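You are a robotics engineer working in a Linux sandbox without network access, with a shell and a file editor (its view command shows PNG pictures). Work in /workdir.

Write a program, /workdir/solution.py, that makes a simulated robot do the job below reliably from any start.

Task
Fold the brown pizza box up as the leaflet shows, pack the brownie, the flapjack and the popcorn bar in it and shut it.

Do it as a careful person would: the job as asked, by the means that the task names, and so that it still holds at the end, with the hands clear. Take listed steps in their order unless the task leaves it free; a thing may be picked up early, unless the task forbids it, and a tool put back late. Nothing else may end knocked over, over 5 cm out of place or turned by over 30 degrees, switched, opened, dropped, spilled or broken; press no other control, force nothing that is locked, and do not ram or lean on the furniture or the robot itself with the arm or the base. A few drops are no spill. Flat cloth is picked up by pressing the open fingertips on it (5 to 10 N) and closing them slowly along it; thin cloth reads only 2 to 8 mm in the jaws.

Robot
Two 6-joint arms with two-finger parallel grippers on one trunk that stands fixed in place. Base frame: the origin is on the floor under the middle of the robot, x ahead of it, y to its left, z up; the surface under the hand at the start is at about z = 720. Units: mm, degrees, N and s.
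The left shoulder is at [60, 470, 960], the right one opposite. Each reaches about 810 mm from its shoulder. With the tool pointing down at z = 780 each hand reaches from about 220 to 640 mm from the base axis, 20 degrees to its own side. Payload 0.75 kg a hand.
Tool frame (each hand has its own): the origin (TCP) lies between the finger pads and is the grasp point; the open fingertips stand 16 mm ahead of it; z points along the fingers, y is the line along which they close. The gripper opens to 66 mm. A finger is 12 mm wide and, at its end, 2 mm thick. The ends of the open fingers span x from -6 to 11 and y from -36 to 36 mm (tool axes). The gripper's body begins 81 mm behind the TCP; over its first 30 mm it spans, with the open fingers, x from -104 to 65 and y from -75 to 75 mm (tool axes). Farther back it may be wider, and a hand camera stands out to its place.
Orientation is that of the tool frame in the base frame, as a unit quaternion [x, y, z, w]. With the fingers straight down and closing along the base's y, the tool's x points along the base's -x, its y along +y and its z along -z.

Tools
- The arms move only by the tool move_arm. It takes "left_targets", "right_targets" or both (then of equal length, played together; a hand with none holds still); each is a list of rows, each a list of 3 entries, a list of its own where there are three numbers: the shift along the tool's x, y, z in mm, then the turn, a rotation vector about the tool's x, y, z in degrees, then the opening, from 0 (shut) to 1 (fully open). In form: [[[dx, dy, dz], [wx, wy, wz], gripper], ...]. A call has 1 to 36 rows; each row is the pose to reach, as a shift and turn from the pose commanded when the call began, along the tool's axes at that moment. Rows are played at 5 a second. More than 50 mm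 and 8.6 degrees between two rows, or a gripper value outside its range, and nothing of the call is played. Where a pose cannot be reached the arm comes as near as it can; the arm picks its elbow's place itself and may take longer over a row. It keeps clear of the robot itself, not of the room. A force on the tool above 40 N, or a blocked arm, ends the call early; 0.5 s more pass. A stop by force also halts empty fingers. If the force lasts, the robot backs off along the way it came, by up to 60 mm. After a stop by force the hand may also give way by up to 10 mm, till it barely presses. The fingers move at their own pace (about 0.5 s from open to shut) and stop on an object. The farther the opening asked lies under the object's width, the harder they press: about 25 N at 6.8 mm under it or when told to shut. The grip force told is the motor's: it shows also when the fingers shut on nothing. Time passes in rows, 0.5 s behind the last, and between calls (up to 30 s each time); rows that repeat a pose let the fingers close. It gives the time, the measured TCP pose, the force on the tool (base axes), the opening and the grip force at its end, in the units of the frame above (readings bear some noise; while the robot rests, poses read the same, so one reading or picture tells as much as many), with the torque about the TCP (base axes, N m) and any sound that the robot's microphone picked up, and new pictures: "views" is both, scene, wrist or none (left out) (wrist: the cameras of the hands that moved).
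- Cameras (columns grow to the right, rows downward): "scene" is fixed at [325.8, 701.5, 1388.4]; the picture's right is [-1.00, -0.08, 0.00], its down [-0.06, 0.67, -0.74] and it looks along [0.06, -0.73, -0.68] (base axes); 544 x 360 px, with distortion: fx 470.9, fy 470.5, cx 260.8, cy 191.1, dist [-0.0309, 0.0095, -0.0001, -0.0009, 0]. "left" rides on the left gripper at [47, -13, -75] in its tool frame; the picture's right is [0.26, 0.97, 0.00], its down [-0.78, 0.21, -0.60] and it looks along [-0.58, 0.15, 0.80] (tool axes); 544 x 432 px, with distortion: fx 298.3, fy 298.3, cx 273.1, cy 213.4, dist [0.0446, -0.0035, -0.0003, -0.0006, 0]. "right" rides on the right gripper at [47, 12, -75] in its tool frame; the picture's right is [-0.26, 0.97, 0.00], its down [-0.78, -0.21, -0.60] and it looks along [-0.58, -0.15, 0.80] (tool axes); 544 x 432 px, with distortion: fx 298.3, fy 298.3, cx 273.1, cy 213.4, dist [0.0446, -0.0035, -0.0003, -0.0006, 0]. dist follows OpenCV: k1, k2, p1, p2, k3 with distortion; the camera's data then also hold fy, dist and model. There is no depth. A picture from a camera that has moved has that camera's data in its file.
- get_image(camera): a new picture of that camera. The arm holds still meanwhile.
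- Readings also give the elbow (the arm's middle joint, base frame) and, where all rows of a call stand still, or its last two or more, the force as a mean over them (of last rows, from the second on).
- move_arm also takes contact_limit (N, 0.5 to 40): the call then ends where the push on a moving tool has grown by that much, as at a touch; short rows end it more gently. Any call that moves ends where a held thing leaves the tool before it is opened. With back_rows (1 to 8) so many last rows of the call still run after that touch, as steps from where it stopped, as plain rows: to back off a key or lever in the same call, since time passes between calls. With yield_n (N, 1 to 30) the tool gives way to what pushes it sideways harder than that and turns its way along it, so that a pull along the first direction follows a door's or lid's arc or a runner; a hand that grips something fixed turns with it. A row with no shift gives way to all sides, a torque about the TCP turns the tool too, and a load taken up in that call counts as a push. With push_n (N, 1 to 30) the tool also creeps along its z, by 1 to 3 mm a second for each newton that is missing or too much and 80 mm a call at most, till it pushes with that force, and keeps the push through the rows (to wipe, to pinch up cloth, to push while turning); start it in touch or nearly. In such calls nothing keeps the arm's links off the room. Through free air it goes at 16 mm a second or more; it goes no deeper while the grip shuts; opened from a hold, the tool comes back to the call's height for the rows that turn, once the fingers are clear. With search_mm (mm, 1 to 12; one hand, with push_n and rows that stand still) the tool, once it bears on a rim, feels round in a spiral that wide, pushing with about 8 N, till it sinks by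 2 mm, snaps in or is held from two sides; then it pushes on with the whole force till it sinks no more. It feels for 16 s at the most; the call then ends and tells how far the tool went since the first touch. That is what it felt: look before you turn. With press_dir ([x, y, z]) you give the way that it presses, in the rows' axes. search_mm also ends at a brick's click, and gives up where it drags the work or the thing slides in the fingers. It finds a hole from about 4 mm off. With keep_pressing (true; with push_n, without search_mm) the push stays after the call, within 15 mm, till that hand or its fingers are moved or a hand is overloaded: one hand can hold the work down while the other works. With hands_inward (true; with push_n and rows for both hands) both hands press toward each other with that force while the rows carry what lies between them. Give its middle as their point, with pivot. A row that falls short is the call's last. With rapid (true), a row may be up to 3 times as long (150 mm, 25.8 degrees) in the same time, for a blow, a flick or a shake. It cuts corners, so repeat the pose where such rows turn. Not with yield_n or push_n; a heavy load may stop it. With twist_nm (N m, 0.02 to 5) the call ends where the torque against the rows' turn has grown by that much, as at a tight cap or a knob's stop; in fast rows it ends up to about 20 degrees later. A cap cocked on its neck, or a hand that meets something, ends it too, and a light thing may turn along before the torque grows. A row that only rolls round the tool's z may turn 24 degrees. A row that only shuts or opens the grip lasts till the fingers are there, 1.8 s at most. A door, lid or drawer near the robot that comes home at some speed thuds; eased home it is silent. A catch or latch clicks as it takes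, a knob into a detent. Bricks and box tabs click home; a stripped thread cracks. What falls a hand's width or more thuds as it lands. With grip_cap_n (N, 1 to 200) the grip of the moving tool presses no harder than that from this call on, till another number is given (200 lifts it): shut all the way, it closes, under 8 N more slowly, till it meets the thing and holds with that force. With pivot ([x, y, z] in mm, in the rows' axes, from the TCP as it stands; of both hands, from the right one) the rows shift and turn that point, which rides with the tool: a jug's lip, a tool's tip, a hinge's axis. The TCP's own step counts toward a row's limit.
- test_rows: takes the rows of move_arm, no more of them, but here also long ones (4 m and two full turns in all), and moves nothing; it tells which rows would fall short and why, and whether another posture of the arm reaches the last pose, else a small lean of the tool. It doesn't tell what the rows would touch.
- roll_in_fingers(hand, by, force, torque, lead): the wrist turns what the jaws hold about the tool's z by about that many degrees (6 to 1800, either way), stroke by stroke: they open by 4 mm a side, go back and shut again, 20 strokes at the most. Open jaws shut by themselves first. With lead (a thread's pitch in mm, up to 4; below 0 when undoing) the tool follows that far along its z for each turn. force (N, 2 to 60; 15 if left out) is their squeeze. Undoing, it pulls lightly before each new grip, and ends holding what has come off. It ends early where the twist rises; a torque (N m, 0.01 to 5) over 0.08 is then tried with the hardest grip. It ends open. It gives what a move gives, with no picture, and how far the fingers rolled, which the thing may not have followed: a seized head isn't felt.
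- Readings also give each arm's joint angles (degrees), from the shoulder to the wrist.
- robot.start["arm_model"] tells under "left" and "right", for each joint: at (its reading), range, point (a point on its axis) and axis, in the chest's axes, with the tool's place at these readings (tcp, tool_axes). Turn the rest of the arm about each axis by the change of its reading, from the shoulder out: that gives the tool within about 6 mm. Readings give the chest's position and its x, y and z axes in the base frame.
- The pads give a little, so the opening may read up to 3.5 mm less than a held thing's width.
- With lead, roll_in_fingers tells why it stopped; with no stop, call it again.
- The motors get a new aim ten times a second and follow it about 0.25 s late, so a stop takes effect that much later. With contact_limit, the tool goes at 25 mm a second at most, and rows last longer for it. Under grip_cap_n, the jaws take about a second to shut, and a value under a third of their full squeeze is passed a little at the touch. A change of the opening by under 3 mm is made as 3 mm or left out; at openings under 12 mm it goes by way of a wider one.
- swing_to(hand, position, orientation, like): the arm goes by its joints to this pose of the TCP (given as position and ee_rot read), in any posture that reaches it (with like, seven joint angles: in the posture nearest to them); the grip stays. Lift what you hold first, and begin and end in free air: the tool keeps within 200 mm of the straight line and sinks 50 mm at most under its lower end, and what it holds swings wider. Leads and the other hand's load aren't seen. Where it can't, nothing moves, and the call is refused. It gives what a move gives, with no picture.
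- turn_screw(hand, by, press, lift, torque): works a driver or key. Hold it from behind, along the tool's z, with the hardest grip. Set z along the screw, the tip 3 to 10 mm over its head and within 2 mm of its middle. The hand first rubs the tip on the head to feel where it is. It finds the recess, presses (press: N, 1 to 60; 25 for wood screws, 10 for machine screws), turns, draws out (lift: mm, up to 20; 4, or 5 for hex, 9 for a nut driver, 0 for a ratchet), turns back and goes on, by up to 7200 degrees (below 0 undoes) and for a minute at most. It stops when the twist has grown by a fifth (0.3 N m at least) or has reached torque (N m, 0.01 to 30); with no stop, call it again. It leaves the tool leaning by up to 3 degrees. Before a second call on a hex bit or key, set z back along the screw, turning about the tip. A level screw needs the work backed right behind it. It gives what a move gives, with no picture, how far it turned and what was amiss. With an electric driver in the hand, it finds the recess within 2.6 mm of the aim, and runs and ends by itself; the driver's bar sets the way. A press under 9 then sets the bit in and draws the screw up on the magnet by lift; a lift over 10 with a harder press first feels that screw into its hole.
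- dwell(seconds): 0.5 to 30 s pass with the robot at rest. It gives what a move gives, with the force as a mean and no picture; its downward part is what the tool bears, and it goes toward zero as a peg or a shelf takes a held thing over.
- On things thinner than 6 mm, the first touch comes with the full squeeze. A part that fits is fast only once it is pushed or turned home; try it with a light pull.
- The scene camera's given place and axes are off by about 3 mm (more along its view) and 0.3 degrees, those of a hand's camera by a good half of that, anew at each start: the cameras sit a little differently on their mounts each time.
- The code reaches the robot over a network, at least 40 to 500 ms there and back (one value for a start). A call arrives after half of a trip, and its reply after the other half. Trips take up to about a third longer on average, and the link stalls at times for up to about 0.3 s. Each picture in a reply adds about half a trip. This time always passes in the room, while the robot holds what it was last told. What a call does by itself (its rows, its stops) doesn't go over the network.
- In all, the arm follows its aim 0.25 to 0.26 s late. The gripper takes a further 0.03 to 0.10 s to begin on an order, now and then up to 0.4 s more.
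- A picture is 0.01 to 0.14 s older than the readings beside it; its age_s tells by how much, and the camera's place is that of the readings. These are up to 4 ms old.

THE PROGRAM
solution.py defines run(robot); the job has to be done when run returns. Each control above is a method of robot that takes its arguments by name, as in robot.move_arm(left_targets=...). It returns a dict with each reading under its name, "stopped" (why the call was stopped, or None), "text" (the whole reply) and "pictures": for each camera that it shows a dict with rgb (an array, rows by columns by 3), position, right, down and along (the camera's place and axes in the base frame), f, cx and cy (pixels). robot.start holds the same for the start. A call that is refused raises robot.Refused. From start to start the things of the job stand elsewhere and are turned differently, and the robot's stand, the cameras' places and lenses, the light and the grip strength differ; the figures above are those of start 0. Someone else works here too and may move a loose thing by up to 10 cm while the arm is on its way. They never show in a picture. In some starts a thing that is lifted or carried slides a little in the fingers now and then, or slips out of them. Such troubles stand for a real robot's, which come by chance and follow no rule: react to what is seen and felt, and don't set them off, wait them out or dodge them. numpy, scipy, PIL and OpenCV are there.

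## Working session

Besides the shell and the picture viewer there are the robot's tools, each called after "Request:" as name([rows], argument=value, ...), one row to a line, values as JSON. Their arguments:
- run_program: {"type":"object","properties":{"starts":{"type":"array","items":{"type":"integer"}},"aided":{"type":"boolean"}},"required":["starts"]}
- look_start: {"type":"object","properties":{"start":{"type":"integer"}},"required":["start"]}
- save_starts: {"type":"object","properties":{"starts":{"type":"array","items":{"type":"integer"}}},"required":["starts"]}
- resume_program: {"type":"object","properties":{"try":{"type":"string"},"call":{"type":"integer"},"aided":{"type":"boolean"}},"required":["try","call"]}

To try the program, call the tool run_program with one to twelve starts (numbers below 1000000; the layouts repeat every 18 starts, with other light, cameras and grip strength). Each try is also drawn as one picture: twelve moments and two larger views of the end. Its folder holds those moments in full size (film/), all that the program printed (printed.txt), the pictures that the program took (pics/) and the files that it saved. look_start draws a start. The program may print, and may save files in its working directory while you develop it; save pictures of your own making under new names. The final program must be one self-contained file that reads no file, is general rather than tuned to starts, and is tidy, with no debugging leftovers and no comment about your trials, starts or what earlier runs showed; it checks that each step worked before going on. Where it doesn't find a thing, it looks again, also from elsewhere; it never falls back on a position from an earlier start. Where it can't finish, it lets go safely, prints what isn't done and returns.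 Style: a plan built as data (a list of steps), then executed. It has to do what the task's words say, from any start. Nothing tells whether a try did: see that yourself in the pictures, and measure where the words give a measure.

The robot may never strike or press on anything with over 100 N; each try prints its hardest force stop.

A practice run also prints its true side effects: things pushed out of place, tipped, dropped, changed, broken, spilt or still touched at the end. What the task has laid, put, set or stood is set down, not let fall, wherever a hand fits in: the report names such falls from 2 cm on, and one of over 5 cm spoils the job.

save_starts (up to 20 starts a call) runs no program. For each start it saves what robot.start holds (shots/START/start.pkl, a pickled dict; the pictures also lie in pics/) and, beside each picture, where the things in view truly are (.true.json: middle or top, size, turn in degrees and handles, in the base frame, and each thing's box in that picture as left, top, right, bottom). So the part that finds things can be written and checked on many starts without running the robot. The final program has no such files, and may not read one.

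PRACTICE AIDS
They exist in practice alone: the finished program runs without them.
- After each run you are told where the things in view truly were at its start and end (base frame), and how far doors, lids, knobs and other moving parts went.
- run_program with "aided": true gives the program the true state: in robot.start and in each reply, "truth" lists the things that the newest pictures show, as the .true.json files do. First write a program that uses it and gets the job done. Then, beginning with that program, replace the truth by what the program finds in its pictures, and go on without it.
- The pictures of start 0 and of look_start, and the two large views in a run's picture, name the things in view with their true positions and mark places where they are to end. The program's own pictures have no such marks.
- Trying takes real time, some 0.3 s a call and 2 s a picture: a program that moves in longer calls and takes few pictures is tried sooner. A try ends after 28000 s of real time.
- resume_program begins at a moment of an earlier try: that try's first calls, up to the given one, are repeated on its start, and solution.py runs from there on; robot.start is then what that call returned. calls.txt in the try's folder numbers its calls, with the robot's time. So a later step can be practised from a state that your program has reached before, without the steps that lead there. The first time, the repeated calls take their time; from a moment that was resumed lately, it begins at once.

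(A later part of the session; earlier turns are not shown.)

```bash
cd /workdir; sed '/^class Lock/,$d' src/p7_fold.py
```

```text
# -------------------------------------------------------------- manoeuvres

def rest_angle(bent):
    """The angle that a crease springs back to."""
    return max(0.6 * (bent - 14), 0)


Way = namedtuple("Way", "number ease hand how hold")
OWN_SIDE = {"left": -90, "right": 90}


def between(keys, step):
    """Rows of angles that lead from key to key, by at most this step."""
    keys = np.array(keys, float)
    return np.vstack([keys[0]] + [np.linspace(a, b, int(np.ceil(abs(b - a).max() / step)) + 1)[1:]
                                  for a, b in zip(keys, keys[1:])])


def slide(box, stops):
    """The box on its way from place (x, y, yaw) to place."""
    return [Box(np.r_[stage / (1, 1, 6), box.state[3:]])
            for stage in between(np.array([box.state[:3], *stops]) * (1, 1, 6), 22)]


def letting_go(hand, pose):
    loose = pose.but(push=(0, 0, 0))
    up = raised(hand, loose.but(opening=30), 105)
    return [loose, loose.but(2 * Z), loose.but(2 * Z, opening=30), up, up.but(opening=FULL_OPEN)]


def other_hand(hand):
    return HANDS[hand == "left"]


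class Manoeuvre:
    """A piece of work for one hand, which can be done in several ways.

    choices() lists the ways, best first; poses() gives the poses of one of them, beginning with the
    one from which the hand looks. All but the first `away` of them go with the box.
    """
    tries, away, failed, wants_room, least_ease, giving_way = 14, 0, (), True, 0.5, {}

    def holder(self, hand):
        """How this other hand holds the box meanwhile, if it has to."""
        return None

    def ranges(self, box):
        """The angles between which the hinges that it moves may end."""
        return {}

    def aim(self, job, hands):
        job.look(hands, {}, slid=3)

    def settle_for_less(self):
        """Where there is no room, tight ways will have to do, and those that have failed before."""
        self.failed, self.least_ease = (), self.least_ease * (1 if self.failed else 0.5)

    def recover(self, job):
        job.let_go()
        job.look(CAMERAS, self.ranges(job.box))


class Pin(Manoeuvre):
    """Shut fingers pin the bottom to the table."""

    def __init__(self, hand, places, press=18):
        self.hand, self.places, self.press = hand, places, press

    def choices(self, box):
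        away, card = OWN_SIDE[self.hand], box_points(box)
        for place, lean, off, closing in product(self.places, (20, 34), (0, 35, -35), (90, -90, 0, 180)):
            how = vec(*place, CARD), hand_rot(away + off + closing, lean, away + off)
            if clearance(self.hand, Pose.at(box, *how, 0), card[card[:, 2] > TABLE_Z + 15]) > 2:
                yield self.hand, how

    def poses(self, box, place, rot):
        down = Pose.at(box, place, rot, 0)
        return [down.but(92 * Z, opening=FULL_OPEN), down.but(17 * Z), down, down.but(push=-self.press * Z)]

    def perform(self, job, hand, how):
        _, above, *down = self.poses(job.box, *how)
        job.rig.move({hand: [above]}, pace=15, free=True)
        job.rig.move({hand: down}, pace=6)
        up = raised(hand, down[0], 105)
        job.release = {hand: [down[0], up, up.but(opening=FULL_OPEN)]}


class Clamp(Manoeuvre):
    """The fingers take a standing side by its rim, and lean it out so that its ears clear the floor."""

    def __init__(self, hands, sides):
        self.hands, self.sides = hands, sides

    @staticmethod
    def leaning(box, side):
        return box[side] if box["inner"] > 80 else min(box[side], 81)

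    def choices(self, box):
        for lean, v, hand, side, closing in product((15, 30, 42), (50, 15), self.hands, self.sides, (0, 180)):
            yield hand, (side, v * sin(OWN_SIDE[hand]), hand_rot(closing, lean, OWN_SIDE[hand]))

    def grip(self, box, side, v, rot):
        sign = np.sign(PANELS[INDEX[side]].corners[0, 0])
        return Pose.at(box, box.on_panel(side, sign * (SIDE_U + 35), v), turn(Y, sign * (86 - box[side])) @ rot, 0)

    def poses(self, box, side, *how):
        grip, leaning, upright = (self.grip(box.folded({side: angle}), side, *how)
                                  for angle in (box[side], self.leaning(box, side), 93))
        return [grip.but(65 * Z, opening=FULL_OPEN), grip.but(opening=36), grip, grip.but(push=-10 * Z),
                leaning.but(push=-10 * Z), Pose(upright.pos, grip.rot, 0, -10 * Z)]

    def perform(self, job, hand, how):
        _, around, *way, upright = self.poses(job.box, *how)
        job.rig.move({hand: [around]}, pace=15, free=True)
        job.rig.move({hand: way}, pace=12)
        job.release = {hand: [upright] * 2 + letting_go(hand, upright)}


class Carry(Clamp):
    """Slides the box over the table by a standing side."""
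    wants_room = False

    def __init__(self, sides, stops):
        super().__init__(HANDS[::-1], sides)
        self.stops = stops

    def poses(self, box, *how):
        return super().poses(box, *how)[:3] + [self.grip(stage, *how).but(Z) for stage in slide(box, self.stops)]

    def perform(self, job, hand, how):
        _, around, *way = self.poses(job.box, *how)
        job.rig.move({hand: [around]}, pace=15, free=True)
        job.rig.move({hand: way}, pace=12, carrying=True)
        job.rig.tracker.expect(slide(job.box, self.stops)[-1], [0])
        job.finish(hand, letting_go(hand, way[-1]), {})


class Look(Manoeuvre):
    """Aims a hand's camera at a point, with the fingertips at a given height above it."""

    def __init__(self, hand, target, height, rots):
        self.hand, self.target, self.height, self.rots = hand, target, height, rots

    @staticmethod
    def along(hand, target, height, toward):
        """The look about along this bearing."""
        home = bearing(SHOULDER[hand] - target)
        return Look(hand, target, height, [hand_rot(toward + off + 90, lean, home)
                                           for lean, off in product((0, 20, 35), (0, 30, -30, 60, -60, 100, -100))])

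    def choices(self, box):
        return ((self.hand, (rot,)) for rot in self.rots)

    def poses(self, box, rot):
        sight = rot @ (-0.5, 0, 1)
        return [Pose(self.target + sight * self.height / sight[2] - rot @ TIP, rot, FULL_OPEN)]


class Drag(Manoeuvre):
    """Both open fingertips press on the bottom and slide the box over the table."""
    wants_room, PRESS, OPENING = False, 13.0, FULL_OPEN

    def __init__(self, stops=()):
        self.stops = stops

    def stages(self, box):
        return slide(box, self.stops)

    def choices(self, box):
        for lean, hand, v, off, closing in product((0, 22), HANDS[::-1], (0, 40, -40), (0, 35, -35), (90, -90)):
            yield hand, (vec(0, v, CARD), hand_rot(OWN_SIDE[hand] + off + closing, lean, OWN_SIDE[hand] + off))

    def poses(self, box, tip, rot):
        return ([Pose.at(box, tip + 87 * Z, rot, FULL_OPEN)]
                + [Pose.at(stage, tip, rot, self.OPENING) for stage in self.stages(box)])

    def perform(self, job, hand, how):
        _, *way = self.poses(job.box, *how)
        job.rig.move({hand: [way[0].but(12 * Z)]}, pace=15, free=True)
        job.rig.move({hand: [way[0], way[0].but(push=-self.PRESS * Z)]}, pace=6, hold=1)
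        job.rig.move({hand: [b.but(push=self.PRESS * (0.4 * unit(b.pos - a.pos) - Z)) for a, b in zip(way, way[1:])]},
                     pace=10)
        job.rig.tracker.expect(self.stages(job.box)[-1], [0])
        job.finish(hand, [way[-1].but(push=-self.PRESS * Z), way[-1], raised(hand, way[-1], 150).but(0, FULL_OPEN)], {})


class Swivel(Drag):
    """Shut fingers push a blank that lies much askew round by its edge, while the other hand pins its middle."""
    tries, wants_room, PRESS, OPENING = 6, True, 6.0, 0

    def holder(self, hand):
        return Pin(hand, [(0, 0)], 5)

    @staticmethod
    def lack(box):
        return np.clip(box.yaw, 170, 206) - box.yaw

    def done(self, job):
        return abs(self.lack(job.box)) < 8 or self.tries == 0

    def stages(self, box):
        return slide(box, [box.state[:3] + (self.lack(box) + 6 * np.sign(self.lack(box))) * Z])

    def choices(self, box):
        for lean, off, closing in product((10, 25), (0, 35, -35), (90, -90)):
            yield "left", (vec(-95 * np.sign(self.lack(box)), -168, 0), hand_rot(closing, lean, OWN_SIDE["left"] + off))


class Crease(Manoeuvre):
    """One fingertip pins the card behind a crease. The hand rolls about it and closes, so that the
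    other finger takes the panel's edge up and over. Each stroke leaves the panel standing higher."""
    tries, caught, TILT, ROLL, PRESS = 40, False, 2.5, 35.0, 20.0

    def __init__(self, hinges, wanted, bend=172):
        self.hinges, self.wanted, self.bend, self.hold = hinges, wanted, bend, 20 * (len(hinges) > 1)
        first, last = (PANELS[INDEX[hinges[k]]] for k in (0, -1))
        self.out = -first.outward[-1]
        reach = (last.corners - first.corners[0]) @ self.out
        self.width = reach.max()
        self.middle = last.corners[reach > self.width - 1].mean(0) - self.width * self.out + CARD / 2 * Z

    def angle(self, box):
        return sum(box[name] for name in self.hinges)

    def start(self, box):
        """The panel counts as flat until the jaws have been felt to take its edge up."""
        return self.angle(box) * (self.angle(box) > (13 if self.caught else 28))

    def done(self, job):
        """Toward the last tries a few degrees less will do."""
        angle = self.angle(job.box) + job.box["front"] * ("top" in self.hinges)
        return angle >= self.wanted - max(4 - self.tries / 3, 0)

    def ranges(self, box):
        start, name = self.start(box), self.hinges[0]
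        if start:
            return {name: (box[name] - 10, max(start, rest_angle(self.stroke(start)[1][-1][0])) + 20)}
        return {name: (18 if self.caught and self.width < 45 else -2, max(box[name] + 15, 32))}

    def stroke(self, start):
        """How far behind the crease the pin stands, and the panel's angle, the roll and the opening in turn."""
        behind = FULL_OPEN - (4.5 if self.width > 45 else 6) - self.width * (cos(start) + 0.03 * sin(start))
        behind, roll, stages = min(behind, self.width + 10), -self.TILT, []
        end = 120 if start < 52 else self.bend
        for angle in start + np.r_[0, 0.9, 1.8, 3, 4.8, 7, 10, np.linspace(13, end - start, int(end - start) // 6)]:
            along, outward = vec(cos(angle), sin(angle)), vec(sin(angle), -cos(angle))
            edge = vec(behind, -CARD / 2) + CARD / 2 * outward + self.width * along
            if not stages:
                depth = edge @ (-sin(roll), cos(roll)) if start < 45 else 14
            if not stages or angle < 84 + max(roll for _, roll, _ in stages):
                if stages and angle - roll > 55 and depth > 10:
                    depth -= 0.55 * (angle - stages[-1][0])
                roll = np.clip(bearing(edge) - np.degrees(np.arcsin(depth / np.linalg.norm(edge))), roll, self.ROLL)
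                opening, depth = edge @ (cos(roll), sin(roll)), edge @ (-sin(roll), cos(roll))
                stages.append((angle, roll, opening - 0.1 * depth))
                if roll >= self.ROLL - 3 * (start == 0) and angle - roll < 47:
                    break
            else:
                tip = edge - depth * along
                stages.append((angle, bearing(tip), np.linalg.norm(tip)))
        return behind, stages

    def choices(self, box):
        for along, hand, flip in product((0, 20, -20, 40, -40), HANDS[::-1], (1, -1)):
            if len(self.hinges) == 1 or abs(along) <= 20:
                yield hand, (along, flip)

    def pose(self, box, how, behind, roll, opening):
        along, flip = how
        sideways = np.cross(Z, self.out)
        rot = turn(sideways, -roll) @ np.column_stack([flip * sideways, flip * self.out, -Z])
        pin = self.middle + along * sideways - behind * self.out
        return Pose.at(box, pin + opening / 2 * flip * rot[:, 1], rot, opening)

    def poses(self, box, *how):
        behind, stages = self.stroke(self.start(box))
        down = self.pose(box, how, behind, -self.TILT, FULL_OPEN)
        return ([down.but(Z * (35 + self.width * sin(min(self.angle(box), 90)))), down]
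                + [self.pose(box, how, behind, roll, opening) for _, roll, opening in stages[6:]])

    def perform(self, job, hand, how):
        box, rig, start = job.box, job.rig, self.start(job.box)
        behind, stages = self.stroke(start)
        down, out = self.poses(box, *how)[1], box.axes @ self.out
        toward = unit((SHOULDER[hand] - down.pos)[:2]) @ out[:2]
        wedging, slack = max(toward, 0) / self.ROLL, max(-toward, 0) * (start < 45)

        def pressed(angle, roll, opening, squeeze):
            """An arm presses harder of itself while it stretches, and less while it draws in."""
            inward = np.interp(angle, (25, 60, 140, 170), (0, 4, 5, 0)) if start else 6 - 2 * slack
            return self.pose(box, how, behind, roll, opening).but(
                0, max(opening - squeeze, 0), (11 * wedging * roll - 10 * slack - self.PRESS) * Z - inward * out)

        rig.move({hand: [down.but(12 * Z)]}, pace=15, free=True)
        rig.move({hand: [down, down.but(push=-self.PRESS * Z)]}, pace=6, hold=1)
        squeeze = FULL_OPEN if start == 0 else 12 if start < 45 else 4
        closing = [down.but(0, max(stages[0][2] - squeeze, 0), -(self.PRESS + 3 * slack) * Z)] * 2
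        if start < 45:
            rig.move({hand: closing + [pressed(*stage, squeeze) for stage in stages[:4]]}, grip_cap_n=6)
        if 0 < start < 45:
            squeeze = np.clip(stages[3][2] - rig.measured(hand).opening + 3, 1, 9)
        rig.move({hand: [pressed(*stage, squeeze) for stage in stages[4 * (start < 45):]]},
                 pace=6, hold=self.hold, grip_cap_n=12 if start else 8.5 if len(self.failed) % 3 else 11)
        width = rig.measured(hand).opening
        self.caught = start > 0 or (width > 35 and rig.reply[hand + "_gripper_force"] > 2)
        behind -= (stages[-1][2] - width) / 2
        back = [(roll, opening + 4) for angle, roll, opening in stages[::-2] if angle > 121] or [(stages[-1][1], width)]
        back = [self.pose(box, how, behind, *stage).but(push=8 * (wedging * stage[0] - 1) * Z)
                for stage in between(back + [(back[-1][0] - 5, FULL_OPEN)], 9)]
        rig.arms[hand].pose.opening = back[0].opening = width + 4
        aslant = Look(hand, box.to_base(self.middle - 15 * self.out), 110,
                      [self.pose(box, how, 0, roll, 0).rot for roll in (24, 30, 16, -16)])
        job.finish(hand, back + [back[-1].but(45 * Z, push=(0, 0, 0)), down.but(100 * Z)], self.ranges(box), aslant)
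        if start > max(self.wanted - 8, 66):
            self.wanted, self.hold = self.wanted - 1, self.hold + 6


class Sweep(Manoeuvre):
    """A finger takes a panel round its crease, well past the angle that it is to keep."""

    def __init__(self, name, wanted, bend):
        self.name, self.wanted, self.bend = name, wanted, bend
        self.side, self.signs = PANELS[INDEX[name]].parent, np.sign(PANELS[INDEX[name]].corners[0, :2])

    def done(self, job):
        return job.box[self.name] >= self.wanted

    def ranges(self, box):
        return {self.name: (max(box[self.name] - 25, min(box[self.name], 0) - 2), 110)}

    def second_look(self, box, hand):
        return None

    def perform(self, job, hand, how):
        start = job.box[self.name]
        above, *way = self.poses(job.box, *how)
        job.rig.move({hand: [above.but(opening=way[0].opening)] * 2 + way[:1]}, pace=15, free=True)
        self.overbend(job.rig, hand, way, start)
        back = [pose.but(push=(0, 0, 0)) for pose in way[:-9:-1]]
        up = raised(hand, back[-1], 90)
        job.finish(hand, back + [up, raised(hand, up.but(opening=FULL_OPEN), 130)], self.ranges(job.box),
                   self.second_look(job.box, hand))
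        self.wanted -= start > self.wanted - 8


class Side(Sweep):
    """The outer finger of the open hand lifts a side by its raised edge and pulls it over."""

    def holder(self, hand):
        return Pin(hand, [(-u * self.signs[0], v * sin(OWN_SIDE[hand])) for u, v in ((20, 25), (40, 45), (20, 65))])

    def ranges(self, box):
        return {**super().ranges(box), **{panel.name: (-48, 4) for panel in PANELS if panel.parent == self.name}}

    def second_look(self, box, hand):
        return Look.along(hand, box.to_base((SIDE_U * self.signs[0], 0, 25)), 125, box.yaw + 90 - 90 * self.signs[0])

    def choices(self, box):
        for tilt, hand, lean, v, closing in product((10, 0), HANDS[::-1], (10, 25), (25, 50, 0), (180, 0)):
            rot = turn(Y, tilt * self.signs[0]) @ hand_rot(closing, lean, OWN_SIDE[hand])
            yield hand, (v * sin(OWN_SIDE[hand]), rot)

    def poses(self, box, v, rot):
        out, start, poses = self.signs[0] * X, box[self.name], []
        finger = FULL_OPEN / 2 * rot[:, 1] * np.sign(rot[:, 1] @ out)
        for angle in np.linspace(start, self.bend + 3 * (start > 70), 15):
            along, inward = cos(angle) * out + sin(angle) * Z, cos(angle) * Z - sin(angle) * out
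            edge = SIDE_U * out + vec(0, v, CARD / 2) + WALL * along - CARD / 2 * inward
            depth = np.interp(angle, (50, 90, 147), (np.clip(WALL * sin(start) - 3 - 0.1 * (angle - start), 5, 15), 15, 11))
            tip = edge - depth * (cos(max(angle, 76)) * out + sin(max(angle, 76)) * Z)
            push = np.interp(angle - start, (0, 15, 90), (0, 4, 7)) * inward - 2 * (angle < 50) * along
            poses.append(Pose.at(box, tip - finger, rot, FULL_OPEN, push - np.interp(angle, (125, 144), (0, 12)) * Z))
        before = poses[0].but(14 * box.axes @ out, push=(0, 0, 0))
        return [before.but(55 * Z), before] + poses

    def overbend(self, rig, hand, way, start):
        """The ears resist the last degrees, so the finger's height is corrected, and the crease given time."""
        rig.move({hand: way}, pace=8, hold=1)
        for rows in (3, 8, 30):
            lack = np.clip((rig.measured(hand).pos - way[-1].pos)[2], 0, 5)
            rig.move({hand: [way[-1].but(push=rig.arms[hand].pose.push - lack * Z)]}, hold=rows)


class Ear(Sweep):
    """Shut fingers sweep an ear round until it nearly touches its side."""

    def holder(self, hand):
        return Clamp([hand], [self.side])

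    def choices(self, box):
        hand = "left" if self.signs[1] < 0 else "right"
        for lean, off, closing in product((8, 20, 30), (0, 40, -40), (90, -90, 0, 180)):
            yield hand, (hand_rot(OWN_SIDE[hand] + off + closing, lean, OWN_SIDE[hand] + off),)

    def poses(self, box, rot):
        section = (block((-11, 13), (-12, 12), [-6]) - TIP) @ rot.T
        poses = []
        for angle in np.linspace(box[self.name] - 16 if box[self.name] > 15 else -52, self.bend, 16):
            stage = box.folded({self.name: angle, self.side: Clamp.leaning(box, self.side)})
            rim, face = (stage.on_panel(self.name, *self.signs * (134, EAR_V + 30), above) for above in (0, 1))
            inward = face - rim
            tip = rim + 22 * rot[:, 2]
            tip -= inward * (max((section @ inward).max(), 4) + (tip - rim) @ inward + CARD / 2)
            poses.append(Pose.at(box, tip, rot, 0, inward * 1.5 * bool(poses)))
        return [poses[0].but(60 * Z, opening=FULL_OPEN)] + poses

    def overbend(self, rig, hand, way, start):
        rig.move({hand: way}, pace=8, hold=25 if start > 65 else 5)
```

```bash
cd /workdir; sed -n '/^class Lock/,/^class Pack/p' src/p7_fold.py; python3 - <<'E'
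import glob,ast,re,collections
s=''.join(open(f).read() for f in sorted(glob.glob('src/p*.py'))); open('tmp/clean.py','w').write(s)
t=ast.parse(s); cnt=collections.Counter(re.findall(r'[A-Za-z_]\w*',s))
names=set()
for n in ast.walk(t):
    if isinstance(n,(ast.FunctionDef,ast.ClassDef)): names.add(n.name)
    if isinstance(n,ast.Name) and isinstance(n.ctx,ast.Store): names.add(n.id)
    if isinstance(n,ast.Attribute) and isinstance(n.ctx,ast.Store): names.add(n.attr)
    if isinstance(n,ast.alias): names.add(n.asname or n.name)
print('once:',[n for n in names if cnt[n]<2])
print('long:',[(i+1,len(l)) for i,l in enumerate(s.split('\n')) if len(l)>120])
print([l for l in s.split('\n') if re.search(r'print\(|open\(|truth|trial|debug|pickle|imwrite|earlier run',l)])
E
python3 -m pyflakes tmp/clean.py 2>&1 | head
```

```text
class Lock(Manoeuvre):
    """One finger lifts the front and pushes the inner wall over and down, the other backs the front
    wall. They then take the double wall low down and close with a lift, so that the tabs pass over
    the floor and drop into their slots."""
    tries, latched, tucked, HINGES = 18, False, False, ("front", "top", "inner")
    ARC = [(10, 32, 12), (45, 68, 14), (62, 70, 12), (76, 70, 12), (83, 84, 12), (87, 96, 22), (89, 96, 48)]
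    TUCK = [(89, 96, 58, -7), (90, 80, 84, -2), (90, 68, 104, 3), (90, 68, 112, 5), (90, 90, 90, -7)]

    def holder(self, hand):
        return Pin(hand, [(u, 45) for u in (0, 35, -35)])

    def done(self, job):
        return job.rig.clicks > 0

    def ranges(self, box):
        if self.latched or self.tucked:
            return {name: (89, 90) if self.latched else (25, 98) for name in self.HINGES}
        return dict(zip(self.HINGES, ((0, 70), (10, 110), (4, 20))))

    def recover(self, job):
        self.latched = self.done(job)
        super().recover(job)

    def choices(self, box):
        for pitch, u, flip in product((0, 12, -12), (0, 20, -20), (90, -90)):
            yield "left", (u, hand_rot(flip, pitch), np.interp(self.least_ease, (0.1, 0.5), (10, 26)))

    def pose(self, box, u, rot, angles, depth, lean):
        """The inner finger lies this deep on the inner wall, the outer one near the front wall."""
        stage, slope = box.folded(dict(zip(self.HINGES, angles))), sum(angles)
        face = max(slope, 80)
        tip = stage.on_panel("inner", u, INNER_EDGE, -CARD / 2) - depth * vec(0, -cos(face), sin(face))
        across, inward = vec(0, cos(lean), sin(lean)), vec(0, sin(angles[0]), cos(angles[0]))
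        backing = (tip - stage.on_panel("front", u, -WALL_V, -CARD / 2)) @ inward / (across @ inward)
        opening = min(backing + np.interp(angles[0], (50, 70), (20, 2)), np.interp(slope, (80, 135), (0, 60)))
        push = np.interp(slope, (50, 150, 210, 250), (3, 3, 5, 0)) * vec(0, sin(np.clip(slope, 80, 150)), cos(slope))
        return Pose.at(box, tip - (opening / 2 + 2 * (slope < 140)) * across, turn(X, lean) @ rot, opening, push)

    def poses(self, box, u, rot, first_lean):
        """Where the inner wall is far ahead of the front wall, the outer finger first raises that."""
        start, poses = [box[name] for name in self.HINGES], []
        depth = np.clip(box.on_panel("inner", u, INNER_EDGE)[2] - 4, 4, 16)
        if sum(start[1:]) > 62:
            for front in np.linspace(start[0], 88, 8):
                tip = box.folded({"front": front}).on_panel("front", u, -WALL_V - 42, -CARD / 2)
                poses.append(Pose.at(box, tip + FULL_OPEN / 2 * vec(0, cos(40), sin(40)), turn(X, 40) @ rot, FULL_OPEN,
                                     4 * vec(0, sin(front), cos(front))))
            start, depth = np.maximum(start, (86, 90, 18)), 8
        poses += [self.pose(box, u, rot, angles, depth,
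                            np.interp(angles.sum(), (80, 140, 175, 235), (first_lean, 42, 36, 0)))
                  for angles in between(np.maximum([start, *self.ARC], start), 7)]
        poses += [self.pose(box, u, rot, angles, 6, lean) for *angles, lean in self.TUCK]
        before = poses[0].but(-12 * box.axes[:, 1], push=(0, 0, 0))
        return [before.but(60 * Z, opening=FULL_OPEN), before] + poses

    def perform(self, job, hand, how):
        rig = job.rig
        above, before, *way = self.poses(job.box, *how)
        low, *tuck, seat = way[-len(self.TUCK):]
        rig.move({hand: [above.but(opening=before.opening)] * 3 + [before]}, pace=15, free=True, grip_cap_n=200)
        arc = way[:-len(self.TUCK)]
        for part in (arc[:-8], arc[-8:-6], arc[-6:-4], arc[-4:]):
            rig.move({hand: part}, pace=6)
            if rig.measured(hand).pos[2] > rig.arms[hand].pose.pos[2] + 13:
                break
        else:
            rig.move({holder: release[:1] for holder, release in job.release.items()})
            if self.tuck(rig, hand, low, [pose.but(2.5 * Z) for pose in tuck]):
                self.tucked = True
                self.seat(rig, hand, tuck[-1].but(2 * Z), seat, job.box.axes[:, 1])
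        last = rig.arms[hand].pose.but(opening=max(rig.arms[hand].pose.opening, 22), push=(0, 0, 0))
        self.latched = self.done(job)
        job.finish(hand, [last] * 2 + [raised(hand, last, 110), raised(hand, last.but(opening=FULL_OPEN), 140)],
                   self.ranges(job.box))

    @staticmethod
    def tuck(rig, hand, low, way):
        """Closes the jaws on the double wall; tells whether they have it."""
        for _ in range(4):
            rig.move({hand: [low.but(push=-5 * Z)]}, pace=5, hold=2)
            lack = np.clip((rig.measured(hand).pos - low.pos)[2], -3, 9)
            rig.move({hand: [low.but(push=-(5 + lack) * Z)]}, hold=10)
            rig.move({hand: [pose.but(opening=max(pose.opening - 12, 0)) for pose in way]}, pace=2, hold=2)
            if rig.measured(hand).opening < 13:
                break
        return rig.measured(hand).opening > 4.5

    @staticmethod
    def seat(rig, hand, tight, seated, backward):
        """Shut on the double wall, the hand rolls so that the inner finger works the tabs down till they click."""
        for push in (14, 24, 24, 28, 14, 28, 28, 28):
            rig.move({hand: [tight.but(0, 0, -4 * backward)] * 3 + [seated.but(0, 0, -4 * backward - push * Z)]},
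                     pace=2, hold=push // 3)
            if rig.clicks:
                break
            rig.move({hand: [seated.but(opening=0), seated.but(opening=14), tight.but(-Z, 14)]}, pace=6)


class Hoist(Lock):
    """Where only the inner wall has come up, the jaws take it by its rim and pull the front wall up by it."""

    def done(self, job):
        return job.box["front"] > 24 or sum(job.box[name] for name in self.HINGES) < 58 or self.tries == 0

    def poses(self, box, u, rot, _):
        def grip(front, slope, lean):
            stage = box.folded({"front": front, "top": slope - front, "inner": 0})
            return Pose.at(box, stage.on_panel("inner", u, INNER_EDGE + 20), turn(X, lean) @ rot, 0)

        start = grip(box["front"], sum(box[name] for name in self.HINGES), 8)
        way = [grip(front, 82 + front / 2.5, 8 - front / 5) for front in np.linspace(box["front"], 86, 12)]
        return [start.but(70 * Z, FULL_OPEN), start.but(opening=54), start.but(opening=12), way[0].but(opening=12)] + way

    def perform(self, job, hand, how):
        _, around, *way = self.poses(job.box, *how)
        job.rig.move({hand: [around]}, pace=12, free=True, grip_cap_n=200)
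        job.rig.move({hand: way}, pace=6, hold=25)
        loose = way[-5].but(opening=50)
        job.finish(hand, way[:-6:-1] + [loose] * 2 + [raised(hand, loose, 140).but(opening=FULL_OPEN)], self.ranges(job.box))


class Square(Manoeuvre):
    """Both fingertips press the locked double wall down square."""
    tries, wants_room, pressed = 5, False, False

    def done(self, job):
        return self.pressed or self.tries == 0

    def choices(self, box):
        for lean, hand, closing in product((0, 15), HANDS, (0, 180)):
            yield hand, (hand_rot(closing, lean, OWN_SIDE[hand]),)

    def poses(self, box, rot):
        down = Pose.at(box, vec(0, 4 - WALL_V, WALL + CARD), rot, FULL_OPEN)
        return [down.but(70 * Z), down.but(12 * Z), down]

    def perform(self, job, hand, how):
        above, near, down = self.poses(job.box, *how)
        job.rig.move({hand: [near]}, pace=15, free=True)
        job.rig.move({hand: [down, down.but(push=-20 * Z)]}, pace=6, hold=4)
        self.pressed = True
        job.finish(hand, [down, above], {})


class Prise(Manoeuvre):
    """The fingers take a standing wing lightly and bend the lid up, so that a finger can get under it."""
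    ARC = [(7, 5), (14, 10), (24, 10), (34, 10), (44, 10)]

    def holder(self, hand):
        return Pin(hand, [(u, v) for v, u in product((-20, -35), (0, 35, -35))])

    def done(self, job):
        return job.box.on_panel("lid", 0, FLAP_V)[2] >= 24

    def ranges(self, box):
        return {"back": (0, 34), "lid": (-2, 25)}

    def choices(self, box):
        for pitch, tilt, wing, flip in product((0, -12), (4, 14, -6), ("near wing", "far wing"), (0, 180)):
            yield "right", (wing, pitch, tilt, flip)

    def poses(self, box, wing, pitch, tilt, flip):
        sign = np.sign(PANELS[INDEX[wing]].corners[0, 0])
        way = [Pose.at(box, box.folded({"back": back, "lid": lid, wing: 99}).on_panel(wing, sign * (WING_U + 24), 265),
                       turn(X, pitch + (back + lid) / 2) @ turn(Y, -sign * tilt) @ hand_rot(flip), 0)
               for back, lid in [(box["back"], box["lid"])] + self.ARC]
        return [way[0].but(65 * Z, opening=FULL_OPEN), way[0].but(opening=30)] + way

    def perform(self, job, hand, how):
        _, around, *way = self.poses(job.box, *how)
        job.rig.move({hand: [around]}, pace=15, free=True)
        job.rig.move({hand: way[:1]}, hold=8, grip_cap_n=8)
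        job.rig.move({hand: way}, pace=9, hold=15, carrying=True)
        job.rig.move({hand: way[:-5:-1]}, pace=12)
        loose = way[-4].but(opening=30)
        job.finish(hand, [loose] * 2 + [loose.but(-40 * loose.rot[:, 2]), loose.but(-80 * loose.rot[:, 2], FULL_OPEN)],
                   self.ranges(job.box))


class Lid(Prise):
    """The outer finger of the open hand takes the lid's far edge up, until the back wall stands."""
    ARC = [(14, 10), (84, 12)]

    def done(self, job):
        return job.box["back"] + job.box["lid"] >= 26

    def ranges(self, box):
        return {"back": (0, 87), "lid": (-2, 30)}

    def choices(self, box):
        for tilt, pitch, u, flip in product((10, 20), (0, 15), (0, 25), (90, -90)):
            yield "right", (u, turn(X, -tilt) @ hand_rot(flip, pitch))

    def poses(self, box, u, rot):
        start = vec(box["back"], box["lid"])
        depth = min(box.on_panel("lid", u, FLAP_V)[2] - 5, 22)
        finger, poses = FULL_OPEN / 2 * rot[:, 1] * np.sign(rot[1, 1]), []
        for back, lid in between([start, *np.maximum(self.ARC, start + 14)], 4):
            slope = back + lid
            overlap = np.interp(slope, (45, 70), (3, 0))
            edge = box.folded({"back": back, "lid": lid}).on_panel("lid", u, FLAP_V + CARD / 2 - overlap, -CARD / 2)
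            tip = edge - depth * turn(X, max(slope, 75))[:, 1]
            push = turn(X, slope) @ (0, -overlap, 1)
            poses.append(Pose.at(box, tip - finger, rot, FULL_OPEN, push))
        before = poses[0].but(14 * box.axes[:, 1], push=(0, 0, 0))
        return [before.but(55 * Z), before] + poses

    def perform(self, job, hand, how):
        _, before, *way = self.poses(job.box, *how)
        job.rig.move({hand: [before]}, pace=15, free=True)
        job.rig.move({hand: way}, pace=9, hold=5)
        back = [pose.but(push=(0, 0, 0)) for pose in way[:-min(len(way), 13):-2]]
        job.finish(hand, back + [back[-1].but(50 * Z)], self.ranges(job.box),
                   Look.along("left", job.box.to_base((0, -30, 0)), 190, job.box.yaw + 90))


class Tuck(Manoeuvre):
    """Both fingertips keep the box from sliding forward, and are then at hand to push the flap in."""
    ready = pushing = None

    def choices(self, box):
        for lean, closing in product((45, 35, 55), (0, 180)):
            yield "left", (hand_rot(closing, lean, OWN_SIDE["left"]),)

    def poses(self, box, rot):
        return [Pose.at(box, vec(0, v - WALL_V, z), rot, FULL_OPEN)
                for v, z in ((-10, 140), (-18, 30), (-6, 30), (-18, 66), (12, 66))]

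    def perform(self, job, hand, how):
        _, near, touching, self.ready, self.pushing = self.poses(job.box, *how)
        job.rig.move({hand: [near]}, pace=15, free=True)
        job.rig.move({hand: [touching]}, pace=6)
        job.release = {hand: [self.ready, raised(hand, self.ready, 150)]}


class Shut(Manoeuvre):
    """Shut fingers take the lid over and work their way to its middle. They wait while the flap, which
    would land on the front wall, is tucked in, and then press the lid home until its creases have set."""
    ARC, giving_way = [(86, 14), (90, 60), (90, 74)], {"back": 90, "lid": 90}

    def __init__(self):
        self.tuck = Tuck()

    def holder(self, hand):
        return self.tuck

    def done(self, job):
        return job.box["back"] + job.box["lid"] >= 163

    def ranges(self, box):
        return {"back": (20, 91), "lid": (-2, 95)}

    def choices(self, box):
        for lean, off, closing in product((30, 38, 24), (0, 25, -25), (90, -90, 0, 180)):
            yield "right", (hand_rot(OWN_SIDE["right"] + off + closing, lean, OWN_SIDE["right"] + off),)

    @staticmethod
    def pose(box, rot, back, lid):
        """A lid that is bent already is pushed near its crease, so that the back wall rises first."""
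        edge = box.folded({"back": back, "lid": lid}).on_panel("lid", 0, FLAP_V, -CARD / 2 - 1)
        slope = max(back + lid, 88)
        depth = np.interp(slope, (88, 125), (25, 85)) + np.interp(back, (72, 88), (65, 0)) * (lid > 35)
        return Pose.at(box, edge - depth * turn(X, slope)[:, 1], rot, 0)

    def poses(self, box, rot):
        start = vec(box["back"], box["lid"])
        arc = np.maximum(self.ARC, np.minimum(start + 8, self.ARC[-1]))
        poses = [self.pose(box, rot, *angles) for angles in between([start, *arc], 4)]
        before = poses[0].but(-22 * box.axes @ turn(X, max(start.sum(), 90))[:, 2])
        return [before.but(55 * Z, FULL_OPEN), before] + poses + [self.pose(box, rot, 90, 90)]

    def perform(self, job, hand, how):
        above, before, *arc, home = self.poses(job.box, *how)
        job.rig.move({hand: [above.but(opening=0)] * 3 + [before]}, pace=15, free=True)
        for part in (arc[:-12], arc[-12:-5], arc[-5:-2], arc[-2:]):
            job.rig.move({hand: part}, pace=9, free=True)
        if self.tuck_in(job, hand, how):
            for rows in (50, 20):
                job.rig.move({hand: [home.but(push=-12 * Z)]}, pace=2, hold=rows)
                job.rig.move({hand: [home, home.but(14 * Z)]}, pace=3)
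        last = job.rig.arms[hand].pose
        job.finish(hand, [raised(hand, last, 200), raised(hand, last.but(opening=FULL_OPEN), 230)], self.ranges(job.box))

    def tuck_in(self, job, hand, how):
        """Lowers the lid while the other hand pushes the flap; tells whether that has passed the wall."""
        rig, tuck = job.rig, self.tuck
        rig.move({"left": [tuck.ready]}, pace=12, free=True)
        for farther, lids in ((0, (77, 79, 81)), (4, [81]), (8, [81])):
            rig.move({"left": [tuck.pushing.but(farther * job.box.axes[:, 1])]}, pace=5)
            for lid in lids:
                rig.move({hand: [self.pose(job.box, *how, 90, lid)]}, pace=3, free=True)
            passed = rig.measured(hand).pos[2] < rig.arms[hand].pose.pos[2] + 3.5
            if passed:
                break
        rig.move({"left": [tuck.ready]}, pace=12)
        return passed


class Pack(Manoeuvre):
once: ['__getitem__', 'run']
long: [(380, 132), (391, 125), (575, 122), (619, 123), (767, 122), (800, 124), (1528, 124), (1681, 121), (1688, 125), (1851, 121), (2098, 124)]
['        print("The box is folded, packed and shut.")', '        print(f"Stopped because {trouble}. Not done: {\'; \'.join(goal for goal, _ in plan)}.")']
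python3.13: No module named pyflakes
```

```bash
cd /workdir; awk 'length>120{print FILENAME": "$0}' src/p*.py; grep -n '"""\|#' src/p3_view.py src/p4_track.py | cut -d: -f3- | cut -c1-150
```

```text
src/p3_view.py:                 brush = cv2.warpAffine(np.ones((1, 7), np.float32), np.array([[ny, nx, 3 - 3 * ny], [-nx, ny, 3 + 3 * nx]]), (7, 7))
src/p3_view.py:             self.charts[tolerance] = np.array([(layer - cv2.blur(layer, (41, 41)) / around - 0.1) * clear for layer in near])
src/p4_track.py:                 jac[:, np.r_[self.PART[view.name], own]] = -np.hstack([rates, np.cross(middles - centre, rates)]) @ twists
src/p4_track.py:         shares = [np.linspace(0, 1, int(np.radians(span.sum()) * lever / slack) + 1) for span in np.split(high - low, [1])]
src/p4b_things.py:         for place in best_apart(places, self.scores(views, places, step), (1, 1, np.radians(self.size)), 3 * step, count):
src/p4b_things.py:                    np.array([(spot + ON_TRAY[name], (spot + ON_TRAY[name] + beside) * (1, 1, 0.7)) for name in BAR_NAMES[1:]
src/p7_fold.py:             depth = np.interp(angle, (50, 90, 147), (np.clip(WALL * sin(start) - 3 - 0.1 * (angle - start), 5, 15), 15, 11))
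src/p7_fold.py:         return [start.but(70 * Z, FULL_OPEN), start.but(opening=54), start.but(opening=12), way[0].but(opening=12)] + way
src/p7_fold.py:         job.finish(hand, way[:-6:-1] + [loose] * 2 + [raised(hand, loose, 140).but(opening=FULL_OPEN)], self.ranges(job.box))
src/p7_fold.py:         job.finish(hand, [raised(hand, last, 200), raised(hand, last.but(opening=FULL_OPEN), 230)], self.ranges(job.box))
src/p9_job.py:         for share, *bow in ((0.5, 0, 0), (0.5, 0, -25), (0.5, -25, 0), (0.5, -35, -50), (0.25, -10, -40), (0.75, -15, -60)):
# ----------------------------------------------------------------- pictures
    """Convex pieces of a hand in its tool frame, the two fingers first."""
    """One picture with its camera's place, and how strongly lines show in it."""
        """Marks the pixels as unusable that these convex shapes may hide."""
        """How far strokes (..., rim, sample, 2) stand out of the noise; nan where they are covered."""
        """For each stroke its normal, the way along that to the line in the picture, and a weight."""
        """From 0 to 1: how surely a line lies right on each stroke."""
        """For twelve directions, at half size: how much likelier a line runs near a pixel than around it."""
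        """What the chart says for short lines (..., 2, 3), which may lie off by `slack` mm."""
        """Above zero where the picture has about this colour: its light, redness and yellowness, as logarithms."""
        """Above zero where the first point of a pair shows more of this mix of light, redness and yellowness."""
# ------------------------------------------- tracking the box and the arms
    """The outline of both fingertips as the hand's own camera sees it."""
    """Pixels along each normal for each mm that its point moves."""
    """The hand camera's place in the tool frame, corrected by where the fingertips show."""
    """Convex pieces of a whole arm in the base frame, the two fingers first."""
    """The readings of the joints are off by some degrees, yet the fingertips by a few mm only."""
    """Estimates the box's state together with the errors of the arms' and cameras' readings."""
        """Takes the box to be about in this state; a doubt of zero keeps what is known."""
        """Puts the view's camera in its true place; gives a point and its twist per unit of each error."""
        """The strokes that the view shows: their numbers, middles and pixels, and which are dark lines."""
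        """Pixels that each stroke moves for each unit of the box's state."""
        """Draws the model onto the pictures' lines, searching ever nearer as the doubt shrinks."""
        """For each panel: how many of its strokes lie on lines in the hands' views, and how many should show."""
        """The places within `slid` mm at which these panels' strokes meet the most lines."""
        """Sets the first of these hinges, and the others together, to where their panels meet the most lines."""
        """Draws the box onto the views from this state; gives the support of each panel."""
        """Looks for the standing panels that have been pushed out of their places."""
        """Finds the box within `slid` mm and its hinges within their ranges; tells whether it did."""
    """A grid of places (x, y, yaw)."""
    """The sum of a measure over a thing's points, with the thing in each place on the table."""
    """The flat blank in its likeliest places, from its creases and edges in a plan of the table."""
--
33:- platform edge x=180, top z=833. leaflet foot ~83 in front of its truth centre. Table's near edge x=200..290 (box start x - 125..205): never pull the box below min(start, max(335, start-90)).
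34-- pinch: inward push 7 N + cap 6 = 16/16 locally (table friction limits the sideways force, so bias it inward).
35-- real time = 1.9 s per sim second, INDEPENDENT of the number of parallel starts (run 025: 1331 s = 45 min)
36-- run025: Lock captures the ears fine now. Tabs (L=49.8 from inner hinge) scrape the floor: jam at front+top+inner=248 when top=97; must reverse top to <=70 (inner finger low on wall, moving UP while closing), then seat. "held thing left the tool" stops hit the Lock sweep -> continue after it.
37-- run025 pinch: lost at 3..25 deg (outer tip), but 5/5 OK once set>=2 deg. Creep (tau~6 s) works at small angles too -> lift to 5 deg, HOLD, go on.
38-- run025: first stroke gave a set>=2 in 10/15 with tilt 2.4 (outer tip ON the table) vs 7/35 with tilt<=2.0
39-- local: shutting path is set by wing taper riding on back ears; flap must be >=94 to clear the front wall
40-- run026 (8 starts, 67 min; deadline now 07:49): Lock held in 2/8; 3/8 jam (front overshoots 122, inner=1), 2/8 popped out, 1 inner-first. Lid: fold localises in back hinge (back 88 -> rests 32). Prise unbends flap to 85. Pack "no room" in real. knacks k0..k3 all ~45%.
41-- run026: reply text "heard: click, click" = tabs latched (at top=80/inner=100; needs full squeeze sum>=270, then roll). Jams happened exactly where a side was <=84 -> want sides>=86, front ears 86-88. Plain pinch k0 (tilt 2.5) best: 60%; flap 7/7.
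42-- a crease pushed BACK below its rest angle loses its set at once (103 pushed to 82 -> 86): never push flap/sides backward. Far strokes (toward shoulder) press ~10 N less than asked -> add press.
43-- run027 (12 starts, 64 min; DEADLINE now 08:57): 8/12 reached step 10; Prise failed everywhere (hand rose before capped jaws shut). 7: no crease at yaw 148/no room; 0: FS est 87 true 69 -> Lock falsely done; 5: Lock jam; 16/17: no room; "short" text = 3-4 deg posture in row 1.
```

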